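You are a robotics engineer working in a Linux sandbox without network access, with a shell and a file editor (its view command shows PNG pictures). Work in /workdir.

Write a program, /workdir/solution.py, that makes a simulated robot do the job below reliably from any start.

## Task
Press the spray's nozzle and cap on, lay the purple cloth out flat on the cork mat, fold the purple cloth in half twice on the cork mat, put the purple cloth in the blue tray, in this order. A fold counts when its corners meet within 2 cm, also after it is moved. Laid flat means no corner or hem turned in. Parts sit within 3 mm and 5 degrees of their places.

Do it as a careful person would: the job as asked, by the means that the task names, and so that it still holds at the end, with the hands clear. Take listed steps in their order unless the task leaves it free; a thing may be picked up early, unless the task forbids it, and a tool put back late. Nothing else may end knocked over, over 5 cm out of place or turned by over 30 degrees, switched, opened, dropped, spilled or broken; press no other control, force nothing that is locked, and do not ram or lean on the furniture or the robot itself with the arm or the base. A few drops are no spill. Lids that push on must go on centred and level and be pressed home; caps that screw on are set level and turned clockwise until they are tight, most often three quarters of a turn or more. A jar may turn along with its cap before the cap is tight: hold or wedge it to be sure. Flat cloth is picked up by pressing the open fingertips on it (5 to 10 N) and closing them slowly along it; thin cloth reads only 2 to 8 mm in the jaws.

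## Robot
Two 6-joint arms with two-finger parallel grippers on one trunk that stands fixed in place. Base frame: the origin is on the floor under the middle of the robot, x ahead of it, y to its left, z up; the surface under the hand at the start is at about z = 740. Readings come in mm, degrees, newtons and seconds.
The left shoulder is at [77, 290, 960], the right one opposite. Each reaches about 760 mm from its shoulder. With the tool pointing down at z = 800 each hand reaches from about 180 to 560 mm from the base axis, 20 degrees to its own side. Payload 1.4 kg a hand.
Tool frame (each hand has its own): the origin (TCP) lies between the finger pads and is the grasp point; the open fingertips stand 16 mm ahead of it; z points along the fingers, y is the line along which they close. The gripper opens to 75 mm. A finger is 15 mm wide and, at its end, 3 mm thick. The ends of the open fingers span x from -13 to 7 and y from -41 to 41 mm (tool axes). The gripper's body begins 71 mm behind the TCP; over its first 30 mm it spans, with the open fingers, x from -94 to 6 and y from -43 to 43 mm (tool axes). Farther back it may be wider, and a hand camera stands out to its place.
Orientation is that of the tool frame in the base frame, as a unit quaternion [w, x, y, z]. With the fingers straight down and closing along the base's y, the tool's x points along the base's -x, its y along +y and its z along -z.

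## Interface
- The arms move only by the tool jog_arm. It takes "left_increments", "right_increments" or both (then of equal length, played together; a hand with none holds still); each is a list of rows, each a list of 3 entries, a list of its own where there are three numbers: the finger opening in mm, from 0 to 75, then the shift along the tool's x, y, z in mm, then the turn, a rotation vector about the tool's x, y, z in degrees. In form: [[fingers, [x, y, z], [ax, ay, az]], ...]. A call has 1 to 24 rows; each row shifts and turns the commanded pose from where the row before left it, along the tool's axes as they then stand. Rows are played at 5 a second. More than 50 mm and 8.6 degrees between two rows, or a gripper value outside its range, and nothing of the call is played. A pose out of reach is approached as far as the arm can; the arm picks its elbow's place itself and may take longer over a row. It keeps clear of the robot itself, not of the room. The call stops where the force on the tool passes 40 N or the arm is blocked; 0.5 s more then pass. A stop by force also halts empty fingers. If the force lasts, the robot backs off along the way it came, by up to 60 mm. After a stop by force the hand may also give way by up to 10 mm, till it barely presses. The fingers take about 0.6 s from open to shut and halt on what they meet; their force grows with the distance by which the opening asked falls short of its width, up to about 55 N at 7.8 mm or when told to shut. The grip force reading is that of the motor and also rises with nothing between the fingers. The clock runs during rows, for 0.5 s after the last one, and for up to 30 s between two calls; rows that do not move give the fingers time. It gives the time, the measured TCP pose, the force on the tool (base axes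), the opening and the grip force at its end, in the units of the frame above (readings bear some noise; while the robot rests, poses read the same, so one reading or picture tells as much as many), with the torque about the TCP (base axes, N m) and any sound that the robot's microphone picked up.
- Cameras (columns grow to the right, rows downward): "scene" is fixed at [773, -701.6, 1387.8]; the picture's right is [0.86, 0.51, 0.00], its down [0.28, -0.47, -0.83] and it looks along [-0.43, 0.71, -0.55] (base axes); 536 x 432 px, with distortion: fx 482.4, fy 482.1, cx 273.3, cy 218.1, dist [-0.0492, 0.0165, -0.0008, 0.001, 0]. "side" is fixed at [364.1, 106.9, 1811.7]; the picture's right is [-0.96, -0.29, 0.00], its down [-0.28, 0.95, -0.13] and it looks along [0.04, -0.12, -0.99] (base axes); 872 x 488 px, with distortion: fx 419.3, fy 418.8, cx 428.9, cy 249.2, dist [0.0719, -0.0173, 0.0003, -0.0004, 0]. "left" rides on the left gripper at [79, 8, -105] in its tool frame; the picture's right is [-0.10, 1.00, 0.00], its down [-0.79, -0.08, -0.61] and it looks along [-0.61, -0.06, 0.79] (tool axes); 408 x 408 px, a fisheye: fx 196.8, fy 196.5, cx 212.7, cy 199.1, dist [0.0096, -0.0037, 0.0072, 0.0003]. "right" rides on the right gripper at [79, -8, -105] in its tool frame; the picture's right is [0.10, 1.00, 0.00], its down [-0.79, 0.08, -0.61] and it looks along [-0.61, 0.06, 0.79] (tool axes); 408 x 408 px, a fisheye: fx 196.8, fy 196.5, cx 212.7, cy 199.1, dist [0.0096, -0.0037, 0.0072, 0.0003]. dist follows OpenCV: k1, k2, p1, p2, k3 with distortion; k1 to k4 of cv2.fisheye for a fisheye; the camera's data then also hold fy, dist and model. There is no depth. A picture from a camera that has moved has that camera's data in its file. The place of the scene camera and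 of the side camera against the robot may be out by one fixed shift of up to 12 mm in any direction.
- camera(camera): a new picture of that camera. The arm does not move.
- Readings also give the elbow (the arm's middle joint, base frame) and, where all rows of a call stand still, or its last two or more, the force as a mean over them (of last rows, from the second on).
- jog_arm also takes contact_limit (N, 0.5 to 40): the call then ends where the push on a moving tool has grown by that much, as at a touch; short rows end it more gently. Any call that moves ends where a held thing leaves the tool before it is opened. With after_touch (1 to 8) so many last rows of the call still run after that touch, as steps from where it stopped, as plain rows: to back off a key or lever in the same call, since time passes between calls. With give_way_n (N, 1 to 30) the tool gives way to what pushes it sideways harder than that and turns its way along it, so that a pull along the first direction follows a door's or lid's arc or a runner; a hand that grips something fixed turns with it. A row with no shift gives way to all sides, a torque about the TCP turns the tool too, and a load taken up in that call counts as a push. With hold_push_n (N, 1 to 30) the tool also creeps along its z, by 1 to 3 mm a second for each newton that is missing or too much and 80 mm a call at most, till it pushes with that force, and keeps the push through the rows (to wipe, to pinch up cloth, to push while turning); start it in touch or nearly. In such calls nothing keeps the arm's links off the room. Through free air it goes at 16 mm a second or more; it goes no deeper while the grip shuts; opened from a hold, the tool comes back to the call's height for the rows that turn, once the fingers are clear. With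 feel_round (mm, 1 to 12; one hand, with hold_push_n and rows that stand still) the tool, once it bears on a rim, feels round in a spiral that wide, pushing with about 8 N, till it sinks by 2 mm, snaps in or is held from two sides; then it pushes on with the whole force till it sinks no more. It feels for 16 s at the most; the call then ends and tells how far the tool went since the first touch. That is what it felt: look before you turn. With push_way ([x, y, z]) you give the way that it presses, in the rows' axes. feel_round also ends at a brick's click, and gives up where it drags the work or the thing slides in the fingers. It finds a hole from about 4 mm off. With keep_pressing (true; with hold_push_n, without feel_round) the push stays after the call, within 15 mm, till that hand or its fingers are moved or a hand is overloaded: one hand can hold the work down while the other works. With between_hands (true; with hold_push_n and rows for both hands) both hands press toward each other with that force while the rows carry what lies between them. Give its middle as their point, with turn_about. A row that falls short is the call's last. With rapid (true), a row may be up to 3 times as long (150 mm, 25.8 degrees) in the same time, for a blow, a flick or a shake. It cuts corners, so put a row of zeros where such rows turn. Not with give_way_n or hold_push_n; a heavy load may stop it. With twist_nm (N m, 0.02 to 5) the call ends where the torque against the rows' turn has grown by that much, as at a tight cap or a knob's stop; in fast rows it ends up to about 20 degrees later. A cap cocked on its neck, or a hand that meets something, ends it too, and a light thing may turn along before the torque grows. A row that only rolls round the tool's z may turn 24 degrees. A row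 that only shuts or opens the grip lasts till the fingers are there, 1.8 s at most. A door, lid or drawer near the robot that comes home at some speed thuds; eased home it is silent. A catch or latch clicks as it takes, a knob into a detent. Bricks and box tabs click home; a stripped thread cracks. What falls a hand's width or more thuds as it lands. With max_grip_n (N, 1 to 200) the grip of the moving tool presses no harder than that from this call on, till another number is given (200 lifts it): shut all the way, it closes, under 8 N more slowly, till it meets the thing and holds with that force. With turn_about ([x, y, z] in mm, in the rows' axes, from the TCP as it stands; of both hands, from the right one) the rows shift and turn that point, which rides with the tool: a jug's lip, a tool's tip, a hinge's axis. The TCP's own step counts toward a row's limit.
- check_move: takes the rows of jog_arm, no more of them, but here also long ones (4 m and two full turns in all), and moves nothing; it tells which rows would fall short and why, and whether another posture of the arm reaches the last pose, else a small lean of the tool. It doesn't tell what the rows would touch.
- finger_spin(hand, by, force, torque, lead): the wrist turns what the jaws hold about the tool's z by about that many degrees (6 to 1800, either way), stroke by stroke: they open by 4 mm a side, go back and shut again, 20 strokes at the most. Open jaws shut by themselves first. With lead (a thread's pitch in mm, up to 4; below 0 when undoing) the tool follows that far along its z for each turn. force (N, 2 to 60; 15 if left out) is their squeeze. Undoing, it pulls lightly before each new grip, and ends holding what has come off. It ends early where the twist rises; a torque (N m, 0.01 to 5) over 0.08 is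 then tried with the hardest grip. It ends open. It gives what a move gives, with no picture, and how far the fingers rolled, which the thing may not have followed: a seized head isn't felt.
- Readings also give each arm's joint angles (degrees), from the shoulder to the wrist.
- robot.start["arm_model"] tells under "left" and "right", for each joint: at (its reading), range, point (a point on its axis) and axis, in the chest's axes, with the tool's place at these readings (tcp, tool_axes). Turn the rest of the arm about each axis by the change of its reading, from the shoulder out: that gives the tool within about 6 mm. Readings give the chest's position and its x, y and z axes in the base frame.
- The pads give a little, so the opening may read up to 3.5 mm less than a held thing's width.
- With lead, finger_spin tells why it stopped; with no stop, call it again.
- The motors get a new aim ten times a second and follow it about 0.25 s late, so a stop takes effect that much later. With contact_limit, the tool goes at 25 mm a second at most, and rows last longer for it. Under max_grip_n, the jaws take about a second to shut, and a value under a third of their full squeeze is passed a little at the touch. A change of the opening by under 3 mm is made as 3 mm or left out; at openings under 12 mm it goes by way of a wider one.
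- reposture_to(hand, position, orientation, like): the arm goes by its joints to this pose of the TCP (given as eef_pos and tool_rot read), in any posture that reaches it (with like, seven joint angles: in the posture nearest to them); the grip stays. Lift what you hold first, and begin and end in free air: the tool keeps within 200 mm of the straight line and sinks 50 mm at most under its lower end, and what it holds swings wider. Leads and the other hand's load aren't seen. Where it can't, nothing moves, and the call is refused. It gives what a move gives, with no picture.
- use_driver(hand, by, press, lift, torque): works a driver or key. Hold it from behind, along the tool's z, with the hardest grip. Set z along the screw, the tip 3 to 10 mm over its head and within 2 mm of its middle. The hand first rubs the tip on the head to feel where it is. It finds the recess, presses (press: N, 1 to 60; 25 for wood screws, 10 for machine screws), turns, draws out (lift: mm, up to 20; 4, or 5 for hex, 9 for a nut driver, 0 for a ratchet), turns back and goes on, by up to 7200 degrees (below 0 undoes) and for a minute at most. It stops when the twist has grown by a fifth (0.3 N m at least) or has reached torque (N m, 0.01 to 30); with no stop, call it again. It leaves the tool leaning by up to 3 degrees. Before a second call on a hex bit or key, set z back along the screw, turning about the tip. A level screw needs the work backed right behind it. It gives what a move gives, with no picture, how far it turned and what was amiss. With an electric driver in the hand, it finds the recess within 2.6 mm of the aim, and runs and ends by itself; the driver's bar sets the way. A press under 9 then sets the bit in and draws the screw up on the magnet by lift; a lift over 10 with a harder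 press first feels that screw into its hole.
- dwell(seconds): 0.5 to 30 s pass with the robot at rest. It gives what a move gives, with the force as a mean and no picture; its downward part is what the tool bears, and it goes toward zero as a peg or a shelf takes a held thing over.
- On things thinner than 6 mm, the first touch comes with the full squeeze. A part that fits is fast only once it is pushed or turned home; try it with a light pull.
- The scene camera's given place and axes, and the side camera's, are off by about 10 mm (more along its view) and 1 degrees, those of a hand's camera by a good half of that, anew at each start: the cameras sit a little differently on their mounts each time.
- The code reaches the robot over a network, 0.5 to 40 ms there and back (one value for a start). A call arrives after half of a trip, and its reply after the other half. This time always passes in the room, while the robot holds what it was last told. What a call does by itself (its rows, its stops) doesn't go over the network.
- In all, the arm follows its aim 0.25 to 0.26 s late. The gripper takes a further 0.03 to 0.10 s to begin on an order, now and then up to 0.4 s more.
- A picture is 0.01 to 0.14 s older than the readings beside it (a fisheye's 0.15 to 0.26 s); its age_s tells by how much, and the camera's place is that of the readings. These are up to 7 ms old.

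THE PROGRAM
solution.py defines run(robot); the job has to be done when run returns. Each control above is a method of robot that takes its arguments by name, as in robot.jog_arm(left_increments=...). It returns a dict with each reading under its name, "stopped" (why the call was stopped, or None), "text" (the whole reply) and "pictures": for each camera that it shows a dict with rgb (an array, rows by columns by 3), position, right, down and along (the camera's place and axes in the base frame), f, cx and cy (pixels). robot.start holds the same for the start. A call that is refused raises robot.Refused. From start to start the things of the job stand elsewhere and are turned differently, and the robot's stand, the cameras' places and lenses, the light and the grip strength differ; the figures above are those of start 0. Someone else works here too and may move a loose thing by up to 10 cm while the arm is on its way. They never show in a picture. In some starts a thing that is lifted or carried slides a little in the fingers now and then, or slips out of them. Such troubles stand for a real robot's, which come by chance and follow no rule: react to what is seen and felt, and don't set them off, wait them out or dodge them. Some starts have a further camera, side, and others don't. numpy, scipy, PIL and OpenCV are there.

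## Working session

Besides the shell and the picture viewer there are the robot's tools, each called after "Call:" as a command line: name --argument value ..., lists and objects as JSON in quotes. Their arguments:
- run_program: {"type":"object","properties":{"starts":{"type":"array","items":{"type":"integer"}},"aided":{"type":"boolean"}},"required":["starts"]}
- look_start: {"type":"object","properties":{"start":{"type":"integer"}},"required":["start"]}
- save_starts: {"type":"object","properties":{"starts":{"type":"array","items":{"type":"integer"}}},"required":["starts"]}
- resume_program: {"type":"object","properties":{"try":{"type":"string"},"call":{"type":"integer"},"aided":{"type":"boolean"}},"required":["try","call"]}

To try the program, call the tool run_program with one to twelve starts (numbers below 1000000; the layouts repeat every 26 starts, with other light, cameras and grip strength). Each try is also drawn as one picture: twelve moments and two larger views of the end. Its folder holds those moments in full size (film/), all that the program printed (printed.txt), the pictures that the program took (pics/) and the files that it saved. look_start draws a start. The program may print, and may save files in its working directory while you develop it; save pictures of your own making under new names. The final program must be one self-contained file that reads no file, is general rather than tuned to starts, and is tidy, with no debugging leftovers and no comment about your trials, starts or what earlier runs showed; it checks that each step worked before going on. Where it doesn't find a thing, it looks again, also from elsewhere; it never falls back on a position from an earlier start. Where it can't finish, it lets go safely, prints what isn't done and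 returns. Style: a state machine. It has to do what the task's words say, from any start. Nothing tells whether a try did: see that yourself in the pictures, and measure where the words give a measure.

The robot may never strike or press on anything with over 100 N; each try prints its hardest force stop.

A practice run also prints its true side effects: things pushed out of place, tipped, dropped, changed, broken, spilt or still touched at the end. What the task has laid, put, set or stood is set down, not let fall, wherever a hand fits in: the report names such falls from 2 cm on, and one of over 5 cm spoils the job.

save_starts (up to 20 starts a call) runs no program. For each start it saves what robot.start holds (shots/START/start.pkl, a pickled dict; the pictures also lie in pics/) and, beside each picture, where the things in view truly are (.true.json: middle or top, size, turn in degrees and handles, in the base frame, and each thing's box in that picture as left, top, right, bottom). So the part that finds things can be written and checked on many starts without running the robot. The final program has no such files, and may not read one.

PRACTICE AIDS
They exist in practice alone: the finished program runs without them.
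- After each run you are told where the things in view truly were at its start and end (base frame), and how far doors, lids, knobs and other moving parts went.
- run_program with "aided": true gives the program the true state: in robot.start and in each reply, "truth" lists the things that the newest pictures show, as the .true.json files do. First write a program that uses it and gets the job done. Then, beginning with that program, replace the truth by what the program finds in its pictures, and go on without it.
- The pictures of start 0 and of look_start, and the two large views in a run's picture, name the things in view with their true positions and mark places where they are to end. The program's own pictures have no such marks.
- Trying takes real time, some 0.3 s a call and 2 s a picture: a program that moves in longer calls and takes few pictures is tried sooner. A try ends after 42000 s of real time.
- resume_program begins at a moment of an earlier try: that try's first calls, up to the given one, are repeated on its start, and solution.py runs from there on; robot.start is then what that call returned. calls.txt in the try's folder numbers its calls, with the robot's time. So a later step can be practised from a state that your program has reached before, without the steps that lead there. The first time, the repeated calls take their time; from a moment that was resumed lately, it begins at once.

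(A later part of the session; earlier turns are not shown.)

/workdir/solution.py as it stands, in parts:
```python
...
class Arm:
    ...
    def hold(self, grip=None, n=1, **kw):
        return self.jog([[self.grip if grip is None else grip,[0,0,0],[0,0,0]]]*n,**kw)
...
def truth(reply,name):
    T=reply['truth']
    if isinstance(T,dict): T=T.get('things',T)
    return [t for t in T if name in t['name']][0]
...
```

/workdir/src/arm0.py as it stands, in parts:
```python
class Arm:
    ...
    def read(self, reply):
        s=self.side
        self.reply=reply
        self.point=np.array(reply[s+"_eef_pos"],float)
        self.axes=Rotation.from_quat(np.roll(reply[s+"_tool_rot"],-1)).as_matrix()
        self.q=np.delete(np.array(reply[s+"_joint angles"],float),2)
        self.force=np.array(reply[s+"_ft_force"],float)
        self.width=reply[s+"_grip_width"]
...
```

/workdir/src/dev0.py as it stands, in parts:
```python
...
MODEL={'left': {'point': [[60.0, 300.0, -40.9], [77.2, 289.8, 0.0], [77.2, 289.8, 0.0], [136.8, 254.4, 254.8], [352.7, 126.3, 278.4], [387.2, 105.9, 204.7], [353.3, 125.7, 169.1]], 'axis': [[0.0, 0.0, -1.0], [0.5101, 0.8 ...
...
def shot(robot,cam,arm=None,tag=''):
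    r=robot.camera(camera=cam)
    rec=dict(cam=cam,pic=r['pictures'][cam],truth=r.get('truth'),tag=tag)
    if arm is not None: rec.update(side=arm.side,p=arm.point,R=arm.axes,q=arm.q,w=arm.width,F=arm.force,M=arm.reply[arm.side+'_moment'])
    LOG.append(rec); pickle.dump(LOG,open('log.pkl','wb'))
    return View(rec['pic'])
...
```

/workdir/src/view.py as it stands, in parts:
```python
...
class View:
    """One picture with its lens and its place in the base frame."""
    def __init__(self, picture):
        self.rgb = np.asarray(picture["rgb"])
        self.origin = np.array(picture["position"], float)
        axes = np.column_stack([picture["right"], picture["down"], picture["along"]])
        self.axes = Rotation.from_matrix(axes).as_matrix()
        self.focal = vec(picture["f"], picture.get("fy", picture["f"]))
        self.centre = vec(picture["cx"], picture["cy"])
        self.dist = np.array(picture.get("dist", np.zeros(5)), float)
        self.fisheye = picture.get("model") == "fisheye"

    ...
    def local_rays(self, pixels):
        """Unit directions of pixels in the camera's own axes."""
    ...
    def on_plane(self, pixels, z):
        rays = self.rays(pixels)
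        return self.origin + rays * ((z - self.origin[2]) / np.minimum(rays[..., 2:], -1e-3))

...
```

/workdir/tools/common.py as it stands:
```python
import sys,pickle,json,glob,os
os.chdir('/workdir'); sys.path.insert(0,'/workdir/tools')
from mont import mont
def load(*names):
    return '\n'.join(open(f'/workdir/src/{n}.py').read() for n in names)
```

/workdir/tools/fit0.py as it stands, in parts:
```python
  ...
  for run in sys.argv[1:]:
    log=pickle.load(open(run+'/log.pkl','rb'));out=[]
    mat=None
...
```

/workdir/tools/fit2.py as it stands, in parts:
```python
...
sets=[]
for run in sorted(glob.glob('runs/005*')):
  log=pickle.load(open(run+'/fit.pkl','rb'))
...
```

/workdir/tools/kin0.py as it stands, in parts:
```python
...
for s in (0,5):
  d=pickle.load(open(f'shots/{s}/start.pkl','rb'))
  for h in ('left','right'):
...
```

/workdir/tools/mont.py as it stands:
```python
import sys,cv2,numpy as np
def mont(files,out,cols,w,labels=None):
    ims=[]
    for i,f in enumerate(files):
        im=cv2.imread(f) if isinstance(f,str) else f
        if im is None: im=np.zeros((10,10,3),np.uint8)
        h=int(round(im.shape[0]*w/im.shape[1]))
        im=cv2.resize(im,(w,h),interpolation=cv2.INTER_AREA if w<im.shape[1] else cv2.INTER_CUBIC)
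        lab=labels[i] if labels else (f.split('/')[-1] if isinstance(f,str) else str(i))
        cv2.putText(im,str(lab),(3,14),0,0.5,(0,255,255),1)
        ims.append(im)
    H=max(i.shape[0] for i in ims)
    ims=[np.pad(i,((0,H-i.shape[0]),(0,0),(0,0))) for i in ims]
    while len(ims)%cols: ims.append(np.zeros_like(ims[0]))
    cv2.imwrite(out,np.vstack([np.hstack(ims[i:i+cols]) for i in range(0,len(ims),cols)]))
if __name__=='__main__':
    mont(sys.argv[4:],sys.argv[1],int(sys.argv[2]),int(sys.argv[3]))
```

View /workdir/view/a.png

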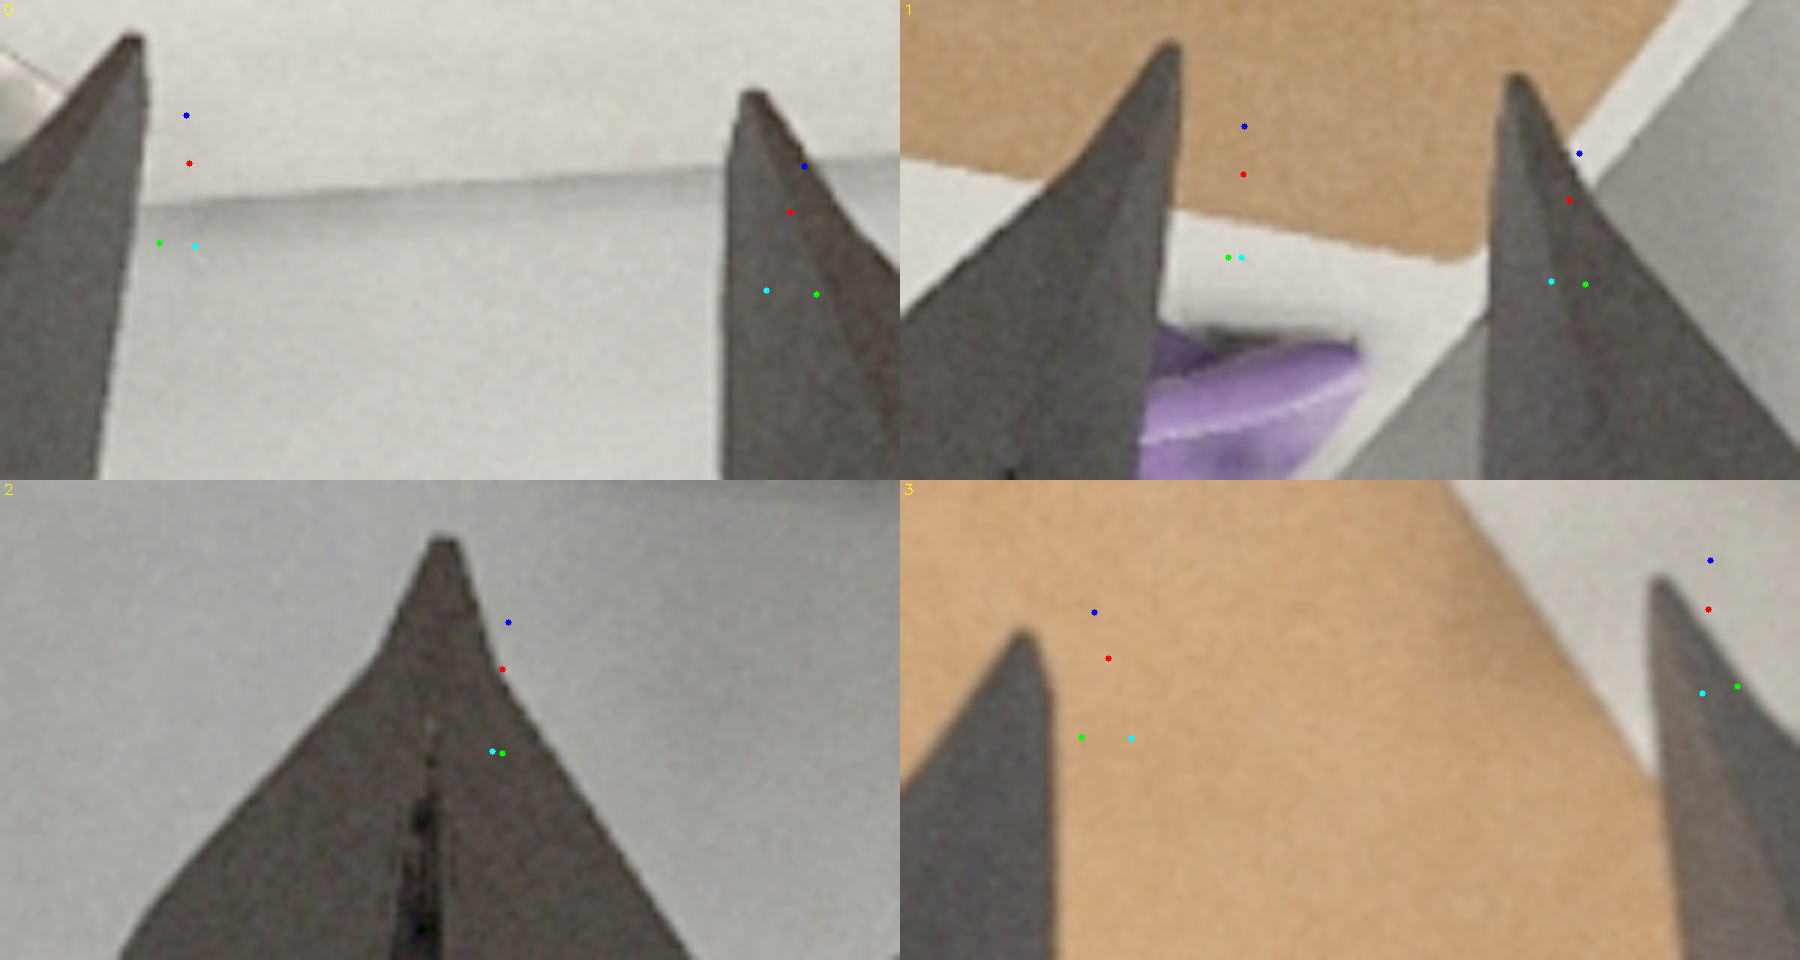

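```bash
cd /workdir; cat > src/kin.py <<'E'
import time

import cv2
import numpy as np
from scipy import ndimage
from scipy.optimize import least_squares
from scipy.spatial.transform import Rotation

# ---------------------------------------------------------------- geometry

UP = np.array([0.0, 0.0, 1.0])
TOOL_DOWN = np.diag([-1.0, 1.0, -1.0])


def vec(*values):
    return np.array(values, float)


def norm(v):
    return np.linalg.norm(v, axis=-1)


def unit(v):
    return np.asarray(v, float) / np.maximum(norm(v), 1e-9)[..., None]


def wrap(degrees):
    return (degrees + 180.0) % 360.0 - 180.0


def rot(axis, degrees):
    """Rotation matrices about the x, y or z axis (0, 1, 2)."""
    angle = np.radians(degrees)
    m = np.zeros(np.shape(angle) + (3, 3))
    i, j = (axis + 1) % 3, (axis + 2) % 3
    m[..., axis, axis] = 1.0
    m[..., i, i] = m[..., j, j] = np.cos(angle)
    m[..., j, i] = np.sin(angle)
    m[..., i, j] = -m[..., j, i]
    return m


def from_rotvec(degrees):
    return Rotation.from_rotvec(np.array(degrees, float), degrees=True).as_matrix()


def to_rotvec(matrix):
    return Rotation.from_matrix(matrix).as_rotvec(degrees=True)


def apply(matrix, v):
    return (matrix @ np.asarray(v, float)[..., None])[..., 0]


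def heading(v):
    return np.degrees(np.arctan2(v[..., 1], v[..., 0]))


def along(degrees):
    angle = np.radians(degrees)
    return np.stack([np.cos(angle), np.sin(angle), np.zeros_like(angle)], -1)


def at_height(point, z):
    return vec(point[0], point[1], z)


def tool_axes(yaw, tilt, lean=0.0):
    """The tool pointing down, tilted forward toward the heading yaw; the jaws close across it."""
    return rot(2, yaw) @ rot(0, lean) @ rot(1, -np.asarray(tilt, float)) @ TOOL_DOWN


class Kinematics:
    """Closed-form model of one arm; joints are yaw, shoulder, elbow, wrist pitch, yaw, roll."""

    SHOULDER_OUT, UPPER, FORE, FORE_UP, WRIST = 20.0, 264.0, 245.0, 60.0, 74.0
    TCP = vec(44.0, 0.0, 166.3)

    def __init__(self, model, chest):
        self.base = vec(model["point"][0][0], model["point"][0][1], chest[2])
        self.sign = -np.sign(model["axis"][0][2])
        self.limits = np.delete(np.array(model["range"], float), 2, axis=0)

    def chain(self, q):
        """Shoulder, elbow, two wrist points, TCP and the tool's axes."""
        q = np.moveaxis(q, -1, 0)
        turn = rot(2, -self.sign * q[0])
        shoulder = self.base + turn[..., 0] * self.SHOULDER_OUT
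        elbow = shoulder + (turn @ rot(1, q[1]))[..., 2] * self.UPPER
        wrist = elbow + turn @ rot(1, q[1] + q[2] - 90.0) @ vec(self.FORE, 0.0, self.FORE_UP)
        frame = turn @ rot(1, q[1] + q[2] + q[3] - 180.0)
        hand = wrist - frame[..., 2] * self.WRIST
        axes = frame @ rot(0, self.sign * (q[4] - 90.0)) @ rot(2, self.sign * q[5]) @ TOOL_DOWN
        return shoulder, elbow, wrist, hand, hand + axes @ self.TCP, axes

    def forward(self, q):
        return self.chain(q)[4:]

    def inverse(self, point, axes):
        """Joint angles for poses; where the arm is too short, it is left stretched out."""
        hand = point - axes @ self.TCP - self.base
        yaw = heading(hand)
        local = rot(2, -yaw) @ axes @ TOOL_DOWN
        side = -np.degrees(np.arcsin(np.clip(local[..., 1, 2], -1.0, 1.0)))
        pitch = np.arctan2(local[..., 0, 2], local[..., 2, 2])
        roll = np.degrees(np.arctan2(local[..., 1, 0], local[..., 1, 1]))
        r = norm(hand[..., :2]) - self.SHOULDER_OUT + self.WRIST * np.sin(pitch)
        z = hand[..., 2] + self.WRIST * np.cos(pitch)
        fore = np.hypot(self.FORE, self.FORE_UP)
        bend = np.arccos(np.clip((r * r + z * z - self.UPPER ** 2 - fore ** 2) / (2 * self.UPPER * fore), -1, 1))
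        shoulder = np.degrees(np.arctan2(r, z) - np.arctan2(fore * np.sin(bend), self.UPPER + fore * np.cos(bend)))
        elbow = np.degrees(bend + np.arctan2(self.FORE_UP, self.FORE))
        return np.stack([-self.sign * yaw, shoulder, elbow, wrap(np.degrees(pitch) + 180.0 - shoulder - elbow),
                         90.0 + self.sign * side, self.sign * roll], -1)

    def margin(self, q):
        """Degrees left to the nearest joint limit or to a straight elbow."""
        ends = np.minimum(q - self.limits[:, 0], self.limits[:, 1] - q).min(-1)
        return np.minimum(ends, (q[..., 2] - 24.0) / 2.0)

    def load(self, q):
        """Rough gravity torque (N m) on the three pitch joints and the wrist's yaw joint."""
        shoulder, elbow, wrist, hand, _, axes = self.chain(q)
        masses = [(1.4, (shoulder + elbow) / 2), (1.0, (elbow + wrist) / 2), (0.8, (wrist + hand) / 2),
                  (0.7, hand + axes[..., 2] * 60.0)]
        out = along(-self.sign * q[..., 0])
        across = np.cross(out, UP) * self.sign
        levers = [(shoulder, out), (elbow, out), (wrist, out), (hand, across)]
        return np.stack([sum(m * ((p - pivot) * way).sum(-1) for m, p in masses[i:]) * 0.0098
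                         for i, (pivot, way) in enumerate(levers)], -1)

E
cat > src/calib.py <<'E'

# ---------------------------------------------------------------- calibration on the cork mat

TABLE_Z, MAT_Z = 740.0, 743.0
MAT_HALF = vec(178.5, 188.5)
FINGER_TIP = vec(6.0, 1.0, 15.0)


def balanced(rgb):
    """The picture as floats, scaled so that the grey bench and walls read about 1 in each colour."""
    image = cv2.GaussianBlur(rgb.astype(np.float32), (0, 0), 0.6)
    pixels = image[::3, ::3].reshape(-1, 3)
    top = pixels.max(1)
    grey = pixels[(pixels.min(1) > 0.72 * top) & (top > 0.45 * np.percentile(top, 97))]
    return image / np.maximum(np.median(grey if len(grey) > 50 else pixels, axis=0), 1.0)


def blobs(mask, smallest):
    """The connected parts of a mask, largest first."""
    count, labels, stats, _ = cv2.connectedComponentsWithStats(mask.astype(np.uint8))
    order = 1 + np.argsort(-stats[1:, 4])
    return [labels == i for i in order if stats[i, 4] >= smallest]


def outline(mask, image, reach=4.0):
    """Points on a mask's border, their outward normals and the image's profile across it."""
    contours = cv2.findContours(mask.astype(np.uint8), cv2.RETR_EXTERNAL, cv2.CHAIN_APPROX_NONE)[0]
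    points = np.vstack([c[:, 0] for c in contours])
    rows, columns = np.gradient(cv2.GaussianBlur(mask.astype(np.float32), (0, 0), 1.5))
    normals = -unit(np.stack([columns, rows], -1)[points[:, 1], points[:, 0]])
    grid = (points[:, None] + normals[:, None] * np.linspace(-reach, reach, 17)[:, None]).astype(np.float32)
    return points, normals, cv2.remap(image, grid[..., 0], grid[..., 1], cv2.INTER_LINEAR)


def crossing(profile, reach=4.0):
    """Where each profile passes from its inner to its outer level, in pixels from its middle."""
    inner, outer = profile[:, :2].mean(1, keepdims=True), profile[:, -2:].mean(1, keepdims=True)
    share = np.clip((profile - outer) / (inner - outer + 1e-9), -0.2, 1.2)
    return (share[:, 1:] + share[:, :-1]).mean(1) * reach - reach


def mat_edges(view):
    """Pixels where cork meets the bare bench."""
    red, green, blue = np.moveaxis(view.image, -1, 0)
    total = red + green + blue + 0.2
    parts = blobs((red - blue > 0.15 * total) & (green - blue > 0.04 * total) & (red - green > 0.06 * total), 300)
    if not parts:
        return np.zeros((0, 2))
    points, normals, profile = outline(np.any(parts, axis=0), view.image)
    inner, outer = profile[:, :2].mean(1), profile[:, -2:].mean(1)
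    bench = (outer[:, 2] > 1.6 * inner[:, 2]) & (outer[:, 1] > 1.05 * inner[:, 1]) & (outer.min(1) > 0.75 * outer.max(1))
    edges = points + normals * crossing(profile[..., 2])[:, None]
    return edges[bench][::2]


class Mat:
    """The cork mat. Its first estimate fixes the frame that both arms and all cameras are fitted to."""

    def __init__(self, centre, yaw):
        self.centre = at_height(centre, MAT_Z)
        self.axes = rot(2, yaw)

    @classmethod
    def find(cls, views):
        points = [view.on_plane(mat_edges(view), MAT_Z)[:, :2] for view in views]
        points = np.vstack(points)
        points = points[(points[:, 0] > 100.0) & (norm(points) < 1200.0)]
        if len(points) < 100:
            return None
        middle = np.percentile(points, [3, 97], axis=0).mean(0)

        def misfit(x):
            return (np.abs((points - x[:2]) @ rot(2, x[2])[:2, :2]) - MAT_HALF).max(1)

        fits = [least_squares(misfit, [*middle, yaw], loss="cauchy", f_scale=15.0) for yaw in (-30.0, 0.0, 30.0)]
        best = min(fits, key=lambda fit: fit.cost)
        if np.median(np.abs(best.fun)) > 25.0:
            return None
        return cls(best.x[:2], (best.x[2] + 45.0) % 90.0 - 45.0)

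    def edge_misfit(self, rays, origin, axes):
        """The angle by which each ray misses the mat's nearest edge."""
        origin, rays = (origin - self.centre) @ self.axes, rays @ axes.T @ self.axes
        hits = (origin + rays * (-origin[2] / np.minimum(rays[:, 2:], -0.01)))[:, :2]
        across = (np.abs(hits) - MAT_HALF).argmax(1)
        side = np.sign(hits[np.arange(len(hits)), across])
        out = side * MAT_HALF[across] - origin[across]
        down = np.where(out * side < 0, TABLE_Z - MAT_Z, 0.0) - origin[2]
        miss = rays[np.arange(len(rays)), across] * down - rays[:, 2] * out
        return miss / np.hypot(out, down), np.abs(hits).min(1) < MAT_HALF[0] - 15.0

    def locate(self, view, spread):
        """Move a view to where the mat's edges say it is, within spread (degrees, mm) of its place.

        Returns the information matrix of the edges alone, or None if they don't fit."""
        rays = view.local_rays(mat_edges(view))
        if len(rays) < 40:
            return None
        prior = np.repeat(spread, 3)

        def misfit(x, rays):
            return self.edge_misfit(rays, view.origin + x[3:], from_rotvec(x[:3]) @ view.axes)[0] * view.focal[0]

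        x = np.zeros(6)
        for scale in (8.0, 2.5, 0.8, 0.3):
            for _ in range(6):
                miss = misfit(x, rays)
                slope = np.column_stack([(misfit(x + d, rays) - miss) / 1e-3 for d in np.eye(6) * 1e-3])
                straight = self.edge_misfit(rays, view.origin + x[3:], from_rotvec(x[:3]) @ view.axes)[1]
                weight = straight * (np.abs(slope).max(1) < 50.0) / (scale ** 2 + miss ** 2) / 4.0
                information = slope.T @ (slope * weight[:, None])
                x -= np.linalg.solve(information + np.diag(prior ** -2.0), slope.T @ (weight * miss) + x / prior ** 2)
        if np.mean(np.abs(misfit(x, rays)) < 0.8) < 0.6 or np.abs(x / prior).max() > 6.0:
            return None
        view.origin, view.axes = view.origin + x[3:], from_rotvec(x[:3]) @ view.axes
        return information


def finger_tips(view, expected):
    """Pixels of the two dark fingertips near where they are expected, or None."""
    found = []
    for u, v in np.round(expected).astype(int):
        patch = cv2.resize(view.image[v - 30:v + 40, u - 30:u + 30, 0], None, fx=4, fy=4, interpolation=cv2.INTER_CUBIC)
        parts = [part for part in blobs(patch < 0.7 * np.median(patch[:40]), 2000) if part[-1].any()]
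        if not parts or parts[0][:12].any():
            return None
        top = parts[0].any(1).argmax()
        middle = int(np.flatnonzero(parts[0][top]).mean())
        if not 30 < middle < 210 or top > 230:
            return None
        window = patch[top - 12:top + 24, middle - 24:middle + 24]
        behind = window[:4]
        if behind.min() < 0.8 * behind.max():
            return None
        dark = window < (behind.mean() + np.percentile(window[16:], 10)) / 2
        first = dark.any(1).argmax()
        column = np.nonzero(dark[first:first + 6])[1].mean()
        found.append([u - 30 + (middle - 24 + column + 0.5) / 4 - 0.5, v - 30 + (top - 12 + first) / 4 - 0.5])
    return np.array(found)


class TrueArm:
    """Maps joint readings to the hand's true pose, fitted to what the hand's camera sees.

    Unknowns: joint zeros, give under load, the base's turn and place, the camera's turn and place."""

    USUAL = vec(0, 0, 0, 0, 0, 0, .05, .06, .3, .4, 0, 0, 0, 0, 0, 0, 0, 0, 0, 0, 0, 0)
    SPREAD = vec(2, 1.5, 1.5, 3, 2, 3, .04, .06, .3, .4, .7, .7, 3, 20, 20, 8, .5, .5, .5, 6, 6, 7)
    PLAY = np.repeat([0.15, 0.8], 3)

    def __init__(self, kinematics, mount):
        self.kin, self.mount = kinematics, mount
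        self.x = self.USUAL.copy()
        self.poses, self.tips = [], []

    def _give(self, q, x):
        return x[..., :6] + np.pad(x[..., 6:10] * self.kin.load(q), [(0, 0)] * (q.ndim - 1) + [(1, 1)])

    def tool(self, q, x=None):
        x = self.x if x is None else x
        point, axes = self.kin.forward(q + self._give(q, x))
        turn = from_rotvec(x[10:13])
        return (point - self.kin.base) @ turn.T + self.kin.base + x[13:16], turn @ axes

    def joints(self, point, axes):
        """The readings at which the tool truly has this pose."""
        turn = from_rotvec(self.x[10:13])
        true = self.kin.inverse((point - self.kin.base - self.x[13:16]) @ turn + self.kin.base, turn.T @ axes)
        return true - self._give(true - self.x[:6], self.x)

    def camera_mount(self, x=None):
        x = self.x if x is None else x
        return self.mount[0] + x[19:22], from_rotvec(x[16:19]) @ self.mount[1]

    def camera(self, q, x=None):
        point, axes = self.tool(q, x)
        origin, turn = self.camera_mount(x)
        return point + axes @ origin, axes @ turn

    def tip_points(self, width, x=None):
        """The fingertips in the camera's axes."""
        origin, turn = self.camera_mount(x)
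        tips = FINGER_TIP * [[1, -1, 1], [1, 1, 1]] + np.multiply.outer(width, [[0, -0.5, 0], [0, 0.5, 0]])
        return (tips - origin) @ turn

    def learn(self, view, q, width, mat):
        """Place a hand camera's view, and refit the model with what it shows."""
        view.origin, view.axes = self.camera(q)
        tips = finger_tips(view, view.pixels(self.tip_points(width))) if width > 35.0 else None
        if tips is not None:
            self.tips.append((width, view.local_rays(tips)))
        information = mat.locate(view, (3.0, 15.0) if len(self.poses) < 6 else (0.6, 3.0))
        if information is not None:
            blurred = np.linalg.inv(np.linalg.inv(information + 1e-6 * np.eye(6)) + np.diag(self.PLAY ** 2))
            self.poses.append((q, view.origin, view.axes, np.linalg.cholesky(blurred).T))
            self.fit()
            view.origin, view.axes = self.camera(q)
            mat.locate(view, self.PLAY[[0, 3]] * 1.3)
        return information is not None

    def fit(self):
        q, origins, axes, weights = (np.array(column) for column in zip(*self.poses[-60:]))
        tips = [np.array(column) for column in zip(*self.tips[:12])]

        def misfit(scaled):
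            x = self.USUAL + scaled * self.SPREAD
            origin, turn = self.camera(q, x)
            error = np.hstack([to_rotvec(turn @ axes.transpose(0, 2, 1)), origin - origins])
            parts = [apply(weights, error).ravel(), scaled]
            if tips:
                parts.append((unit(self.tip_points(tips[0], x)) - tips[1]).ravel() / 0.002)
            return np.concatenate(parts)

        start = (self.x - self.USUAL) / self.SPREAD
        self.x = self.USUAL + least_squares(misfit, start, loss="soft_l1", f_scale=2.0, max_nfev=8).x * self.SPREAD

E
python3 - <<'E'
import re
s=open('/workdir/src/view.py').read()
s=s.replace('''        self.rgb = np.asarray(picture["rgb"])
''','''        self.image = balanced(np.asarray(picture["rgb"]))
''')
open('/workdir/src/view.py','w').write(s)
E
cat > tools/fit3.py <<'E'
from common import *
exec(load('kin','view','calib','dev0'))
np.set_printoptions(precision=2,suppress=True,linewidth=200)
def mount(rec):
    v=View(rec['pic']);return rec['R'].T@(v.origin-rec['p']),rec['R'].T@v.axes
runs=sorted(glob.glob('runs/005*'))
logs=[pickle.load(open(r+'/log.pkl','rb')) for r in runs]
mode=sys.argv[1]
if mode=='size':
  for hx,hy in [(180,190),(179,189),(178,188),(177,187),(179,188),(178,189)]:
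    MAT_HALF[:]=hx,hy;tot=[];res=[];X=[]
    for log in logs:
        m=np.array([t['top'] for r in log for t in r['truth'] if 'cork' in t['name']][0]);mat=Mat(m,0)
        for side in ('right','left'):
            recs=[r for r in log if r['cam']==side];k=Kinematics(MODEL[side],[0,0,960]);T=TrueArm(k,mount(recs[0]))
            for r in recs:
                if 'v' not in r: r['v']=View(r['pic'])
                v=r['v'];q=k.inverse(r['p'],k.forward(r['q'])[1]);v.origin,v.axes=T.camera(q)
                I=mat.locate(v,(3,15))
                if I is None: continue
                res.append(np.median(np.abs(mat.edge_misfit(v.local_rays(mat_edges(v)),v.origin,v.axes)[0]))*197)
                B=np.linalg.inv(np.linalg.inv(I+1e-6*np.eye(6))+np.diag(T.PLAY**2));T.poses.append((q,v.origin,v.axes,np.linalg.cholesky(B).T))
                if len(T.poses) in(3,8): T.fit()
            T.fit();T.fit();X.append(T.x)
            for q,o,A,W in T.poses:
                o2,A2=T.camera(q);tot.append(W@np.r_[to_rotvec(A2@A.T),o2-o])
    print(hx,hy,len(tot),np.mean(res).round(4),np.sqrt(np.mean(np.square(tot))).round(3),np.mean(X,0)[:16])
else:
  for log in logs:
        m=np.array([t['top'] for r in log for t in r['truth'] if 'cork' in t['name']][0]);mat=Mat(m,0)
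        for side in ('right','left'):
            recs=[r for r in log if r['cam']==side];k=Kinematics(MODEL[side],[0,0,960]);T=TrueArm(k,mount(recs[0]));E=[];t0=time.time()
            for r in recs:
                v=View(r['pic']);q=k.inverse(r['p'],k.forward(r['q'])[1]);o,A=T.camera(q)
                if T.learn(v,q,r['w'],mat): E.append(np.r_[to_rotvec(A@v.axes.T),o-v.origin])
            E=np.array(E)
            tr=np.array([unit(T.tip_points(w))-r for w,r in T.tips])*197
            print(side,len(E),len(T.tips),'t',round((time.time()-t0)/36,2),'pred rms',np.sqrt((E[6:]**2).mean(0)),'tip rms',np.sqrt((tr**2).mean((0,1)))[:2],'mount',T.camera_mount()[0])
E
python3 tools/fit3.py size; python3 tools/fit3.py run
```

```text
180 190 287 0.0919 0.744 [ 0.1   0.21 -0.23  1.71  1.21 -2.05  0.04  0.05  0.55  0.84  0.09 -0.86  0.02  6.71 -1.   -2.6 ]
179 189 287 0.0917 0.774 [ 0.1  -0.06  0.05  1.6   1.2  -2.03  0.04  0.07  0.55  0.9   0.09 -0.9   0.03  8.04 -1.07 -3.62]
178 188 287 0.0917 0.857 [ 0.11 -0.34  0.34  1.48  1.2  -2.01  0.05  0.09  0.55  0.96  0.09 -0.93  0.03  9.39 -1.15 -4.64]
177 187 287 0.0916 0.979 [ 0.12 -0.64  0.65  1.35  1.2  -1.99  0.06  0.1   0.55  1.02  0.09 -0.97  0.03 10.77 -1.25 -5.65]
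179 188 287 0.0997 0.967 [ 0.12 -0.37  0.25  1.56  1.21 -1.96  0.05  0.07  0.55  0.9   0.1  -0.98  0.03  8.28 -1.14 -4.48]
178 189 287 0.0988 0.956 [ 0.1   0.01  0.12  1.53  1.2  -2.08  0.05  0.08  0.54  0.93  0.08 -0.85  0.02  9.1  -1.06 -3.83]
right 36 17 t 0.09 pred rms [0.12 0.15 0.1  0.91 0.97 0.6 ] tip rms [2.94 0.61] mount [  75.52   -0.67 -109.59]
left 36 21 t 0.08 pred rms [0.12 0.11 0.14 0.89 0.78 0.69] tip rms [4.68 6.22] mount [  78.17   13.62 -102.37]
right 36 20 t 0.08 pred rms [0.19 0.11 0.14 0.66 0.87 0.67] tip rms [3.53 3.29] mount [  81.66   -8.44 -110.79]
left 36 16 t 0.08 pred rms [0.13 0.12 0.13 0.88 0.76 0.5 ] tip rms [0.38 0.1 ] mount [ 88.4    5.93 -99.14]
right 36 15 t 0.08 pred rms [0.13 0.1  0.15 0.8  0.9  0.59] tip rms [1.37 4.98] mount [  82.53   -8.42 -104.36]
left 36 17 t 0.08 pred rms [0.11 0.1  0.13 0.81 0.78 0.56] tip rms [0.34 0.13] mount [  84.4     4.98 -107.76]
right 36 17 t 0.08 pred rms [0.11 0.25 0.16 2.03 0.81 0.73] tip rms [0.33 0.12] mount [  80.67   -9.42 -102.73]
left 35 13 t 0.08 pred rms [0.11 0.08 0.12 0.77 0.85 0.67] tip rms [0.28 0.12] mount [  80.5     7.95 -106.94]
```

```bash
cd /workdir; python3 - <<'E'
s=open('/workdir/src/calib.py').read()
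s=s.replace("vec(178.5, 188.5)","vec(180.0, 190.0)")
s=s.replace("USUAL = vec(0, 0, 0, 0, 0, 0, .05, .06, .3, .4, 0, 0, 0, 0, 0, 0,","USUAL = vec(0, 0, 0, 0, 0, 0, .04, .05, .5, .7, 0, -.7, 0, 0, 0, 0,")
s=s.replace('''        tips = finger_tips(view, view.pixels(self.tip_points(width))) if width > 35.0 else None
        if tips is not None:
            self.tips.append((width, view.local_rays(tips)))
''','''        tips = finger_tips(view, view.pixels(self.tip_points(width))) if width > OPEN - 0.5 else None
        if tips is not None:
            self.tips.append(view.local_rays(tips))
''')
s=s.replace('''        tips = [np.array(column) for column in zip(*self.tips[:12])]
''','')
s=s.replace('''            if tips:
                parts.append((unit(self.tip_points(tips[0], x)) - tips[1]).ravel() / 0.002)
''','''            if self.tips:
                parts.append((unit(self.tip_points(OPEN, x)) - np.median(self.tips, axis=0)).ravel() / 0.001)
''')
s=s.replace("FINGER_TIP = ","OPEN = 75.0\nFINGER_TIP = ")
open('/workdir/src/calib.py','w').write(s)
E
cat > /tmp/t.py <<'E'
import sys; sys.path.insert(0,'/workdir/tools')
from common import *
exec(load('kin','view','calib','dev0'))
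np.set_printoptions(precision=2,suppress=True,linewidth=200)
out={'left':[],'right':[]};mm=[]
for s in range(40):
    d=pickle.load(open(f'shots/{s}/start.pkl','rb'))
    m=[t['top'] for t in json.load(open(f'shots/{s}/pics/000_scene.true.json'))['things'] if 'cork' in t['name']]
    mat=Mat.find([View(p) for p in d['pictures'].values()]); mm.append(np.r_[mat.centre[:2]-m[0][:2],heading(mat.axes[:,0])])
    for h in out:
        v=View(d['pictures'][h]);R=Rotation.from_quat(np.roll(d[h+'_tool_rot'],-1)).as_matrix();p=np.array(d[h+'_eef_pos'])
        T=TrueArm(None,(R.T@(v.origin-p),R.T@v.axes))
        t=finger_tips(v,v.pixels(T.tip_points(75.)))
        if t is None: continue
        r=v.local_rays(t)
        x=least_squares(lambda x:(unit(T.tip_points(75.,np.r_[np.zeros(19),x]))-r).ravel(),np.zeros(3)).x
        out[h].append(np.r_[x,T.mount[0]])
for h in out: o=np.array(out[h]);print(h,len(o),np.median(o,0),o.mean(0),o.std(0))
print(np.abs(mm).max(0),np.std(mm,0))
E
python3 /tmp/t.py
```

```text
left 15 [   0.66   -1.58   -1.9    79.14    7.87 -104.04] [  -1.38   -1.5    -0.42   79.22    7.8  -104.08] [ 9.97  4.23 15.8   0.33  0.24  0.15]
right 29 [  -2.99    0.59    0.87   78.76   -7.92 -103.64] [  -2.29    1.39    0.31   79.11   -7.93 -103.55] [5.57 3.95 7.49 0.89 0.57 0.6 ]
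[12.46 16.51  3.  ] [6.03 8.07 1.03]
```

```bash
cd /workdir; cat > src/arm.py <<'E'

# ---------------------------------------------------------------- arms

class Failed(Exception):
    """A step did not work; the message says what was seen or felt."""


def path(start, end, step=30.0, turn=7.0):
    """Evenly spaced poses on the straight way from one pose to another, without the first."""
    spin = to_rotvec(start[1].T @ end[1])
    count = int(np.ceil(max(1.0, norm(end[0] - start[0]) / step, norm(spin) / turn)))
    return [(start[0] + (end[0] - start[0]) * k / count, start[1] @ from_rotvec(spin * k / count))
            for k in range(1, count + 1)]


class Arm:
    """One arm. Its point and axes are the true pose of the tool, as far as the model knows it."""

    def __init__(self, rig, side, start):
        self.rig, self.side = rig, side
        self.kin = Kinematics(start["arm_model"][side], start["chest position"])
        self.read(start)
        camera = View(start["pictures"][side])
        point, axes = self.aim = self.kin.forward(self.q)
        self.model = TrueArm(self.kin, (axes.T @ (camera.origin - point), axes.T @ camera.axes))
        self.grip = min(self.width, OPEN)

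    def read(self, reply):
        angles = np.delete(np.array(reply[self.side + "_joint angles"], float), 2)
        self.q = self.kin.inverse(np.array(reply[self.side + "_eef_pos"], float), self.kin.forward(angles)[1])
        if np.abs(self.q - angles).max() > 1.0:
            self.q = angles
        self.width = reply[self.side + "_grip_width"]
        self.force = np.array(reply.get(self.side + "_mean force") or reply[self.side + "_ft_force"], float)

    @property
    def pose(self):
        return self.model.tool(self.q)

    @property
    def point(self):
        return self.pose[0]

    @property
    def axes(self):
        return self.pose[1]

    @property
    def aimed(self):
        """The true pose that the motors are told to hold."""
        return self.model.tool(self.kin.inverse(*self.aim))

    def margin(self, point, axes):
        return self.kin.margin(self.model.joints(point, axes))

    def rows(self, poses, grips):
        """Rows that take the commanded pose through true poses, and the commanded pose after each."""
        rows, aims = [], [self.aim]
        for pose, grip in zip(poses, grips):
            point, axes = aims[-1]
            goal = aims[-1] if pose is None else self.kin.forward(self.model.joints(*pose))
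            shift, turn = axes.T @ (goal[0] - point), to_rotvec(axes.T @ goal[1])
            shift, turn = shift / max(1.0, norm(shift) / 49.0), turn / max(1.0, norm(turn) / 8.5)
            rows.append([float(np.clip(grip, 0.0, OPEN)), shift.tolist(), turn.tolist()])
            aims.append((point + axes @ shift, axes @ from_rotvec(turn)))
        return rows, aims[1:]

    def play(self, poses, grips=None, **options):
        return self.rig.play({self: poses}, None if grips is None else {self: grips}, **options)

    def move(self, point, axes=None, step=30.0, grip=None, **options):
        start = self.aimed
        poses = path(start, (np.asarray(point, float), start[1] if axes is None else axes), step)
        return self.play(poses, None if grip is None else [grip] * len(poses), **options)

    def shift(self, by, **options):
        return self.move(self.aimed[0] + by, **options)

    def settle(self, point, axes, within=1.0, tries=3):
        """Work off what the soft joints have left of a move."""
        for _ in range(tries):
            miss, turn = point - self.point, axes @ self.axes.T
            if norm(miss) < within and norm(to_rotvec(turn)) < 1.2 * within:
                return
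            aimed = self.aimed
            self.play([(aimed[0] + 0.85 * miss, from_rotvec(0.7 * to_rotvec(turn)) @ aimed[1]), None])

    def fingers(self, opening, rows=1, **options):
        openings = np.linspace(min(self.width, OPEN), opening, rows + 1)[1:]
        return self.play([None] * rows, openings, **options)

    def look(self):
        self.play([None])
        view = View(self.rig.picture(self.side))
        self.model.learn(view, self.q, self.width, self.rig.mat)
        return view


class Rig:
    """The robot: both arms and the fixed cameras."""

    FOLLOWING = ("contact_limit", "hold_push_n", "give_way_n")

    def __init__(self, robot):
        self.robot = robot
        self.left, self.right = self.arms = [Arm(self, side, robot.start) for side in ("left", "right")]
        self.fixed = {name: None for name in ("scene", "side") if name in robot.start["pictures"]}
        self.mat = None

    def picture(self, name):
        return self.robot.camera(camera=name)["pictures"][name]

    def look(self, name):
        """A fixed camera's view, placed by the mat the first time that it shows the mat well."""
        view = View(self.picture(name))
        if self.fixed[name] is not None:
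            view.origin, view.axes = self.fixed[name]
        elif self.mat.locate(view, (1.0, 15.0)) is not None:
            self.fixed[name] = view.origin, view.axes
        return view

    def play(self, poses, grips=None, **options):
        """Play poses (None: stay) and openings for one arm or both. Returns why it stopped, if it did."""
        grips = grips or {}
        count = max(len(p) for p in poses.values())
        plans = {}
        for arm, way in poses.items():
            openings = list(grips.get(arm, [arm.grip]))
            plans[arm] = arm.rows(list(way) + [None] * (count - len(way)), openings + openings[-1:] * count)
        for first in range(0, count, 24):
            rows = {arm.side + "_increments": plan[0][first:first + 24] for arm, plan in plans.items()}
            self.reply = self.robot.jog_arm(**rows, **options)
            for arm in self.arms:
                arm.read(self.reply)
            for arm, (played, aims) in plans.items():
                last = min(first + 24, count) - 1
                arm.grip, arm.aim = played[last][0], aims[last]
                if self.reply["stopped"] or "hold_push_n" in options:
                    arm.aim = arm.kin.forward(arm.q)
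            if self.reply["stopped"]:
                return self.reply["stopped"]
        return None

E
cat > src/dev.py <<'E'
import pickle,os,io,builtins,traceback
np.set_printoptions(precision=1,suppress=True,linewidth=160)
_log=open('dev.txt','w')
NCALL=[0]
def log(*a):
    print(f'[{NCALL[0]}]',*[np.round(x,2) if isinstance(x,float) else x for x in a],file=_log,flush=True)
class Wrap:
    def __init__(s,robot): s.r=robot;s.start=robot.start;s.Refused=robot.Refused;s.truth={};s.note(robot.start);s.pics=[];s.rig=None
    def note(s,r):
        for t in r.get('truth') or []:
            if 'centre' in t or t['name'] not in s.truth: s.truth[t['name']]=t
    def __getattr__(s,n):
        def f(**k):
            r=getattr(s.r,n)(**k);NCALL[0]+=1;s.note(r)
            if r.get('stopped'): log('STOP',n,r['stopped'])
            for l in r.get('text','').split('\n'):
                if 'sound' in l.lower() or 'heard' in l.lower(): log('SOUND',l)
            return r
        return f
SHOTS=[]
_View=View
class View(_View):
    def __init__(s,p):
        super().__init__(p); s.pic=p; s.n=NCALL[0]; s.tag=''
        w=W[0]
        if w is not None:
            s.truth=dict(w.truth)
            if w.rig is not None and w.rig.mat is not None: s.arms={a.side:(a.pose,a.width,a.q,a.model.camera_mount()) for a in w.rig.arms}
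        SHOTS.append(s)
W=[None]
def dump():
    rig=W[0].rig
    pickle.dump(dict(mat=(rig.mat.centre,rig.mat.axes) if rig and rig.mat else None,shots=[{k:v for k,v in s.__dict__.items() if k in('pic','n','tag','truth','arms','origin','axes','mount')} for s in SHOTS]),open('shots.pkl','wb'))
def T(name):
    return [t for n,t in W[0].truth.items() if name in n][0]
def world(p):
    m=W[0].rig.mat
    return m.centre+(np.array(p,float)-MATTRUE[0])@m.axes.T
MATTRUE=[None]
class _P(pickle.Pickler):
    def persistent_id(s,o): return 'robot' if o is W[0] else None
    def reducer_override(s,o):
        if isinstance(o,type) and globals().get(o.__name__) is o and o.__name__ in MINE: return _cls,(o.__name__,)
        return NotImplemented
def _cls(n): return globals()[n]
def _enc(o,seen):
    if o is W[0]: return ('@robot',)
    if type(o).__name__ in MINE:
        if id(o) in seen: return ('@ref',id(o))
        seen.add(id(o)); return ('@obj',type(o).__name__,id(o),_enc({k:v for k,v in o.__dict__.items() if k not in('reply','pic','truth') and not callable(v)},seen))
    if isinstance(o,dict): return ('@dict',[(_enc(k,seen),_enc(v,seen)) for k,v in o.items()])
    if isinstance(o,list): return [_enc(v,seen) for v in o]
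    if isinstance(o,tuple): return ('@tup',[_enc(v,seen) for v in o])
    return o
def _dec(o,seen):
    if isinstance(o,list): return [_dec(v,seen) for v in o]
    if isinstance(o,tuple):
        if o[0]=='@robot': return W[0]
        if o[0]=='@ref': return seen[o[1]]
        if o[0]=='@tup': return tuple(_dec(v,seen) for v in o[1])
        if o[0]=='@dict': return {_dec(k,seen):_dec(v,seen) for k,v in o[1]}
        x=seen[o[2]]=object.__new__(globals()[o[1]]);x.__dict__.update(_dec(o[3],seen));return x
    return o
class _Mine:
    def __contains__(s,n): return isinstance(globals().get(n),type) and getattr(globals()[n],'__module__','')==Rig.__module__ and n!='Wrap'
MINE=_Mine()
def checkpoint(name,extra=None):
    rig=W[0].rig
    rig.left.play([None])
    pickle.dump((_enc((rig,extra),set()),NCALL[0],MATTRUE[0],W[0].truth),open(f'ck_{rig.reply["t"]:.1f}.pkl','wb'))
    log('CHECKPOINT',name,'t',rig.reply['t'],'call',NCALL[0])
def begin(robot):
    W[0]=w=Wrap(robot)
    if robot.start['t']>0:
        import glob
        fs=sorted(glob.glob(f'/workdir/runs/*/ck_{robot.start["t"]:.1f}.pkl'))
        for f in fs[::-1]:
            st,NCALL[0],MATTRUE[0],tr=pickle.load(open(f,'rb'))
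            rig,extra=_dec(st,{})
            if norm(rig.right.kin.forward(rig.right.q)[0]-robot.start['right_eef_pos'])<1.5: break
        else: raise SystemExit('no checkpoint '+str(fs))
        w.truth={**tr,**w.truth};w.rig=rig;log('resumed',f)
        return rig,extra
    if 'cork mat' in w.truth: MATTRUE[0]=np.array(w.truth['cork mat']['top'])
    return None,None
def run(robot):
    rig,extra=begin(robot)
    try: experiment(W[0],rig,extra)
    except Exception:
        log(traceback.format_exc()); print(traceback.format_exc()[-600:])
    finally: dump()
E
cat > src/exp_base.py <<'E'
def glide(rig,goals,step=35.0,grips=None):
    poses={}
    for arm,(p,R) in goals.items():
        q0,q1=arm.kin.inverse(*arm.aim),arm.model.joints(np.asarray(p,float),R)
        n=1
        while True:
            P,A=arm.model.tool(q0+(q1-q0)*np.linspace(0,1,n+1)[:,None])
            if norm(np.diff(P,axis=0)).max()<step and norm(to_rotvec(A[:-1].transpose(0,2,1)@A[1:])).max()<7.5: break
            n+=1
        poses[arm]=list(zip(P[1:],A[1:]))
    return rig.play(poses,grips)
def calibrate(w):
    rig=w.rig=Rig(w)
    rig.mat=Mat.find([View(w.start['pictures'][n]) for n in rig.fixed])
    c=rig.mat.centre
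    # side offset, forward offset, height, yaw, tilt, lean
    table=[(250,-80,250,-20,0,0),(150,-20,200,-60,15,0),(130,40,150,20,25,10),(110,-60,130,-90,-15,10),(120,-60,230,40,-10,-15),(200,60,220,-30,35,0),(170,-110,160,-30,10,-20)]
    for arm in rig.arms:
        s=arm.kin.sign
        for y,x,z,yaw,tilt,lean in table:
            p=vec(np.clip(c[0],420,470)+x,c[1]+s*y,c[2]+(max(z,185) if s<0 and y>125 else z));R=tool_axes(s*yaw,tilt,s*lean)
            m=arm.margin(p,R)
            if m<2: log('skip',arm.side,p,m); continue
            glide(rig,{arm:(p,R)}); v=arm.look()
        log(arm.side,len(arm.model.poses),len(arm.model.tips),arm.model.x)
        glide(rig,{arm:(vec(290,s*300,1020),tool_axes(0,0))})
    for n in rig.fixed: rig.look(n)
    return rig
E
cat > tools/build.sh <<'E'
#!/bin/bash
# usage: build.sh exp_file   (dev build)
cd /workdir; cat src/kin.py src/view.py src/calib.py src/arm.py $(for f in $EXTRA; do echo src/$f.py; done) src/dev.py src/exp_base.py $1 > solution.py; python3 -m py_compile solution.py
E
chmod +x tools/build.sh; cat > /tmp/e.py <<'E'
def experiment(w,rig,extra):
    rig=calibrate(w); checkpoint('cal')
    L,R=rig.arms
    # touch tests
    for arm in rig.arms:
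      for tilt in (0,25,45):
        p=rig.mat.centre+vec(-20+tilt,arm.kin.sign*80,45);A=tool_axes(heading(p-arm.kin.base),tilt)
        glide(rig,{arm:(p+vec(0,0,80),A)}); arm.move(p,A,grip=40); arm.settle(p,A); arm.look(); f0=arm.force
        s=arm.shift(vec(0,0,-40),step=2,contact_limit=5)
        log(arm.side,tilt,'touch z',arm.point[2]-MAT_Z,'F',f0,arm.force,to_rotvec(A.T@arm.axes))
        v=arm.look(); o,_=arm.model.camera(arm.q); log('  seen',v.origin-o)
        arm.shift(vec(0,0,100),grip=75)
      glide(rig,{arm:(vec(290,arm.kin.sign*300,1020),tool_axes(0,0))})
    c=world(T('cloth')['centre'])
    for dx,dz,t in ((30,180,-20),(20,110,-10)):
        glide(rig,{L:(c+vec(dx,-10,dz),tool_axes(0,t))}); L.look()
    checkpoint('over cloth')
E
tools/build.sh /tmp/e.py
```

```text
(no output)
```

Call:
run_program --starts '[0,1]' --aided true

```text
start 0: the program ran to its end; ended at 140 s after 122 calls; force stops 0; side effects: none; picture: runs/006_start0/film.png
truly, at the start (base frame, mm): screen spray bottle middle [486.0, -245.0, 797.0], turned -74.0 degrees; black spray nozzle middle [389.0, -268.0, 748.0], turned 77.0 degrees; teal spray cap middle [341.0, -250.0, 753.0], turned 71.0 degrees; purple cloth middle [371.0, 322.0, 759.0], its own corners [[451.0, 321.0, 743.0], [423.0, 248.0, 741.0], [302.0, 335.0, 741.0], [381.0, 419.0, 741.0]], 24% lying open; cork mat top [438.0, -20.0, 743.0], turned -90.0 degrees; blue tray top [633.0, 310.0, 744.0], turned -90.0 degrees; new display middle [391.0, -406.0, 755.0], turned -90.0 degrees; cracked display middle [458.0, -557.0, 775.0], turned -90.0 degrees; blue keypad cover middle [458.0, -583.0, 777.0], turned -90.0 degrees; small parts board middle [463.0, -406.0, 746.0], turned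 -90.0 degrees; red scrap tray middle [463.0, -751.0, 752.0], turned -90.0 degrees
truly, at the end (base frame, mm): screen spray bottle middle [486.0, -245.0, 797.0], turned -74.0 degrees; black spray nozzle middle [389.0, -268.0, 748.0], turned 77.0 degrees; teal spray cap middle [341.0, -250.0, 753.0], turned 71.0 degrees; purple cloth middle [371.0, 322.0, 759.0], its own corners [[451.0, 321.0, 743.0], [423.0, 248.0, 741.0], [302.0, 335.0, 741.0], [381.0, 419.0, 741.0]], 24% lying open; cork mat top [438.0, -20.0, 743.0], turned -90.0 degrees; blue tray top [633.0, 310.0, 744.0], turned -90.0 degrees; new display middle [391.0, -406.0, 755.0], turned -90.0 degrees; blue tray middle [633.0, 310.0, 755.0], turned -90.0 degrees; small parts board middle [463.0, -406.0, 746.0], turned -90.0 degrees; cracked display middle [458.0, -557.0, 775.0], turned -90.0 degrees; blue keypad cover middle [458.0, -583.0, 777.0], turned -90.0 degrees

start 1: the program ran to its end; ended at 132 s after 122 calls; force stops 0; side effects: none; picture: runs/006_start1/film.png
truly, at the start (base frame, mm): screen spray bottle middle [488.0, -296.0, 797.0], turned 156.0 degrees; black spray nozzle middle [517.0, -355.0, 748.0], turned 59.0 degrees; teal spray cap middle [403.0, -334.0, 753.0], turned -171.0 degrees; purple cloth middle [458.0, 277.0, 761.0], its own corners [[535.0, 284.0, 752.0], [497.0, 222.0, 741.0], [389.0, 252.0, 741.0], [397.0, 376.0, 741.0]], 30% lying open; cork mat top [538.0, -70.0, 743.0], turned -90.0 degrees; blue tray top [733.0, 260.0, 744.0], turned -90.0 degrees; new display middle [491.0, -456.0, 755.0], turned -90.0 degrees; cracked display middle [558.0, -607.0, 775.0], turned -90.0 degrees; small parts board middle [563.0, -456.0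, 746.0], turned -90.0 degrees; blue keypad cover middle [558.0, -633.0, 777.0], turned -90.0 degrees
truly, at the end (base frame, mm): screen spray bottle middle [488.0, -296.0, 797.0], turned 156.0 degrees; black spray nozzle middle [517.0, -355.0, 748.0], turned 59.0 degrees; teal spray cap middle [403.0, -334.0, 753.0], turned -171.0 degrees; purple cloth middle [458.0, 277.0, 761.0], its own corners [[535.0, 284.0, 752.0], [497.0, 222.0, 741.0], [389.0, 252.0, 741.0], [397.0, 376.0, 741.0]], 30% lying open; cork mat top [538.0, -70.0, 743.0], turned -90.0 degrees; blue tray top [733.0, 260.0, 744.0], turned -90.0 degrees; blue tray middle [733.0, 260.0, 755.0], turned -90.0 degrees; new display middle [491.0, -456.0, 755.0], turned -90.0 degrees; small parts board middle [563.0, -456.0, 746.0], turned -90.0 degrees
```

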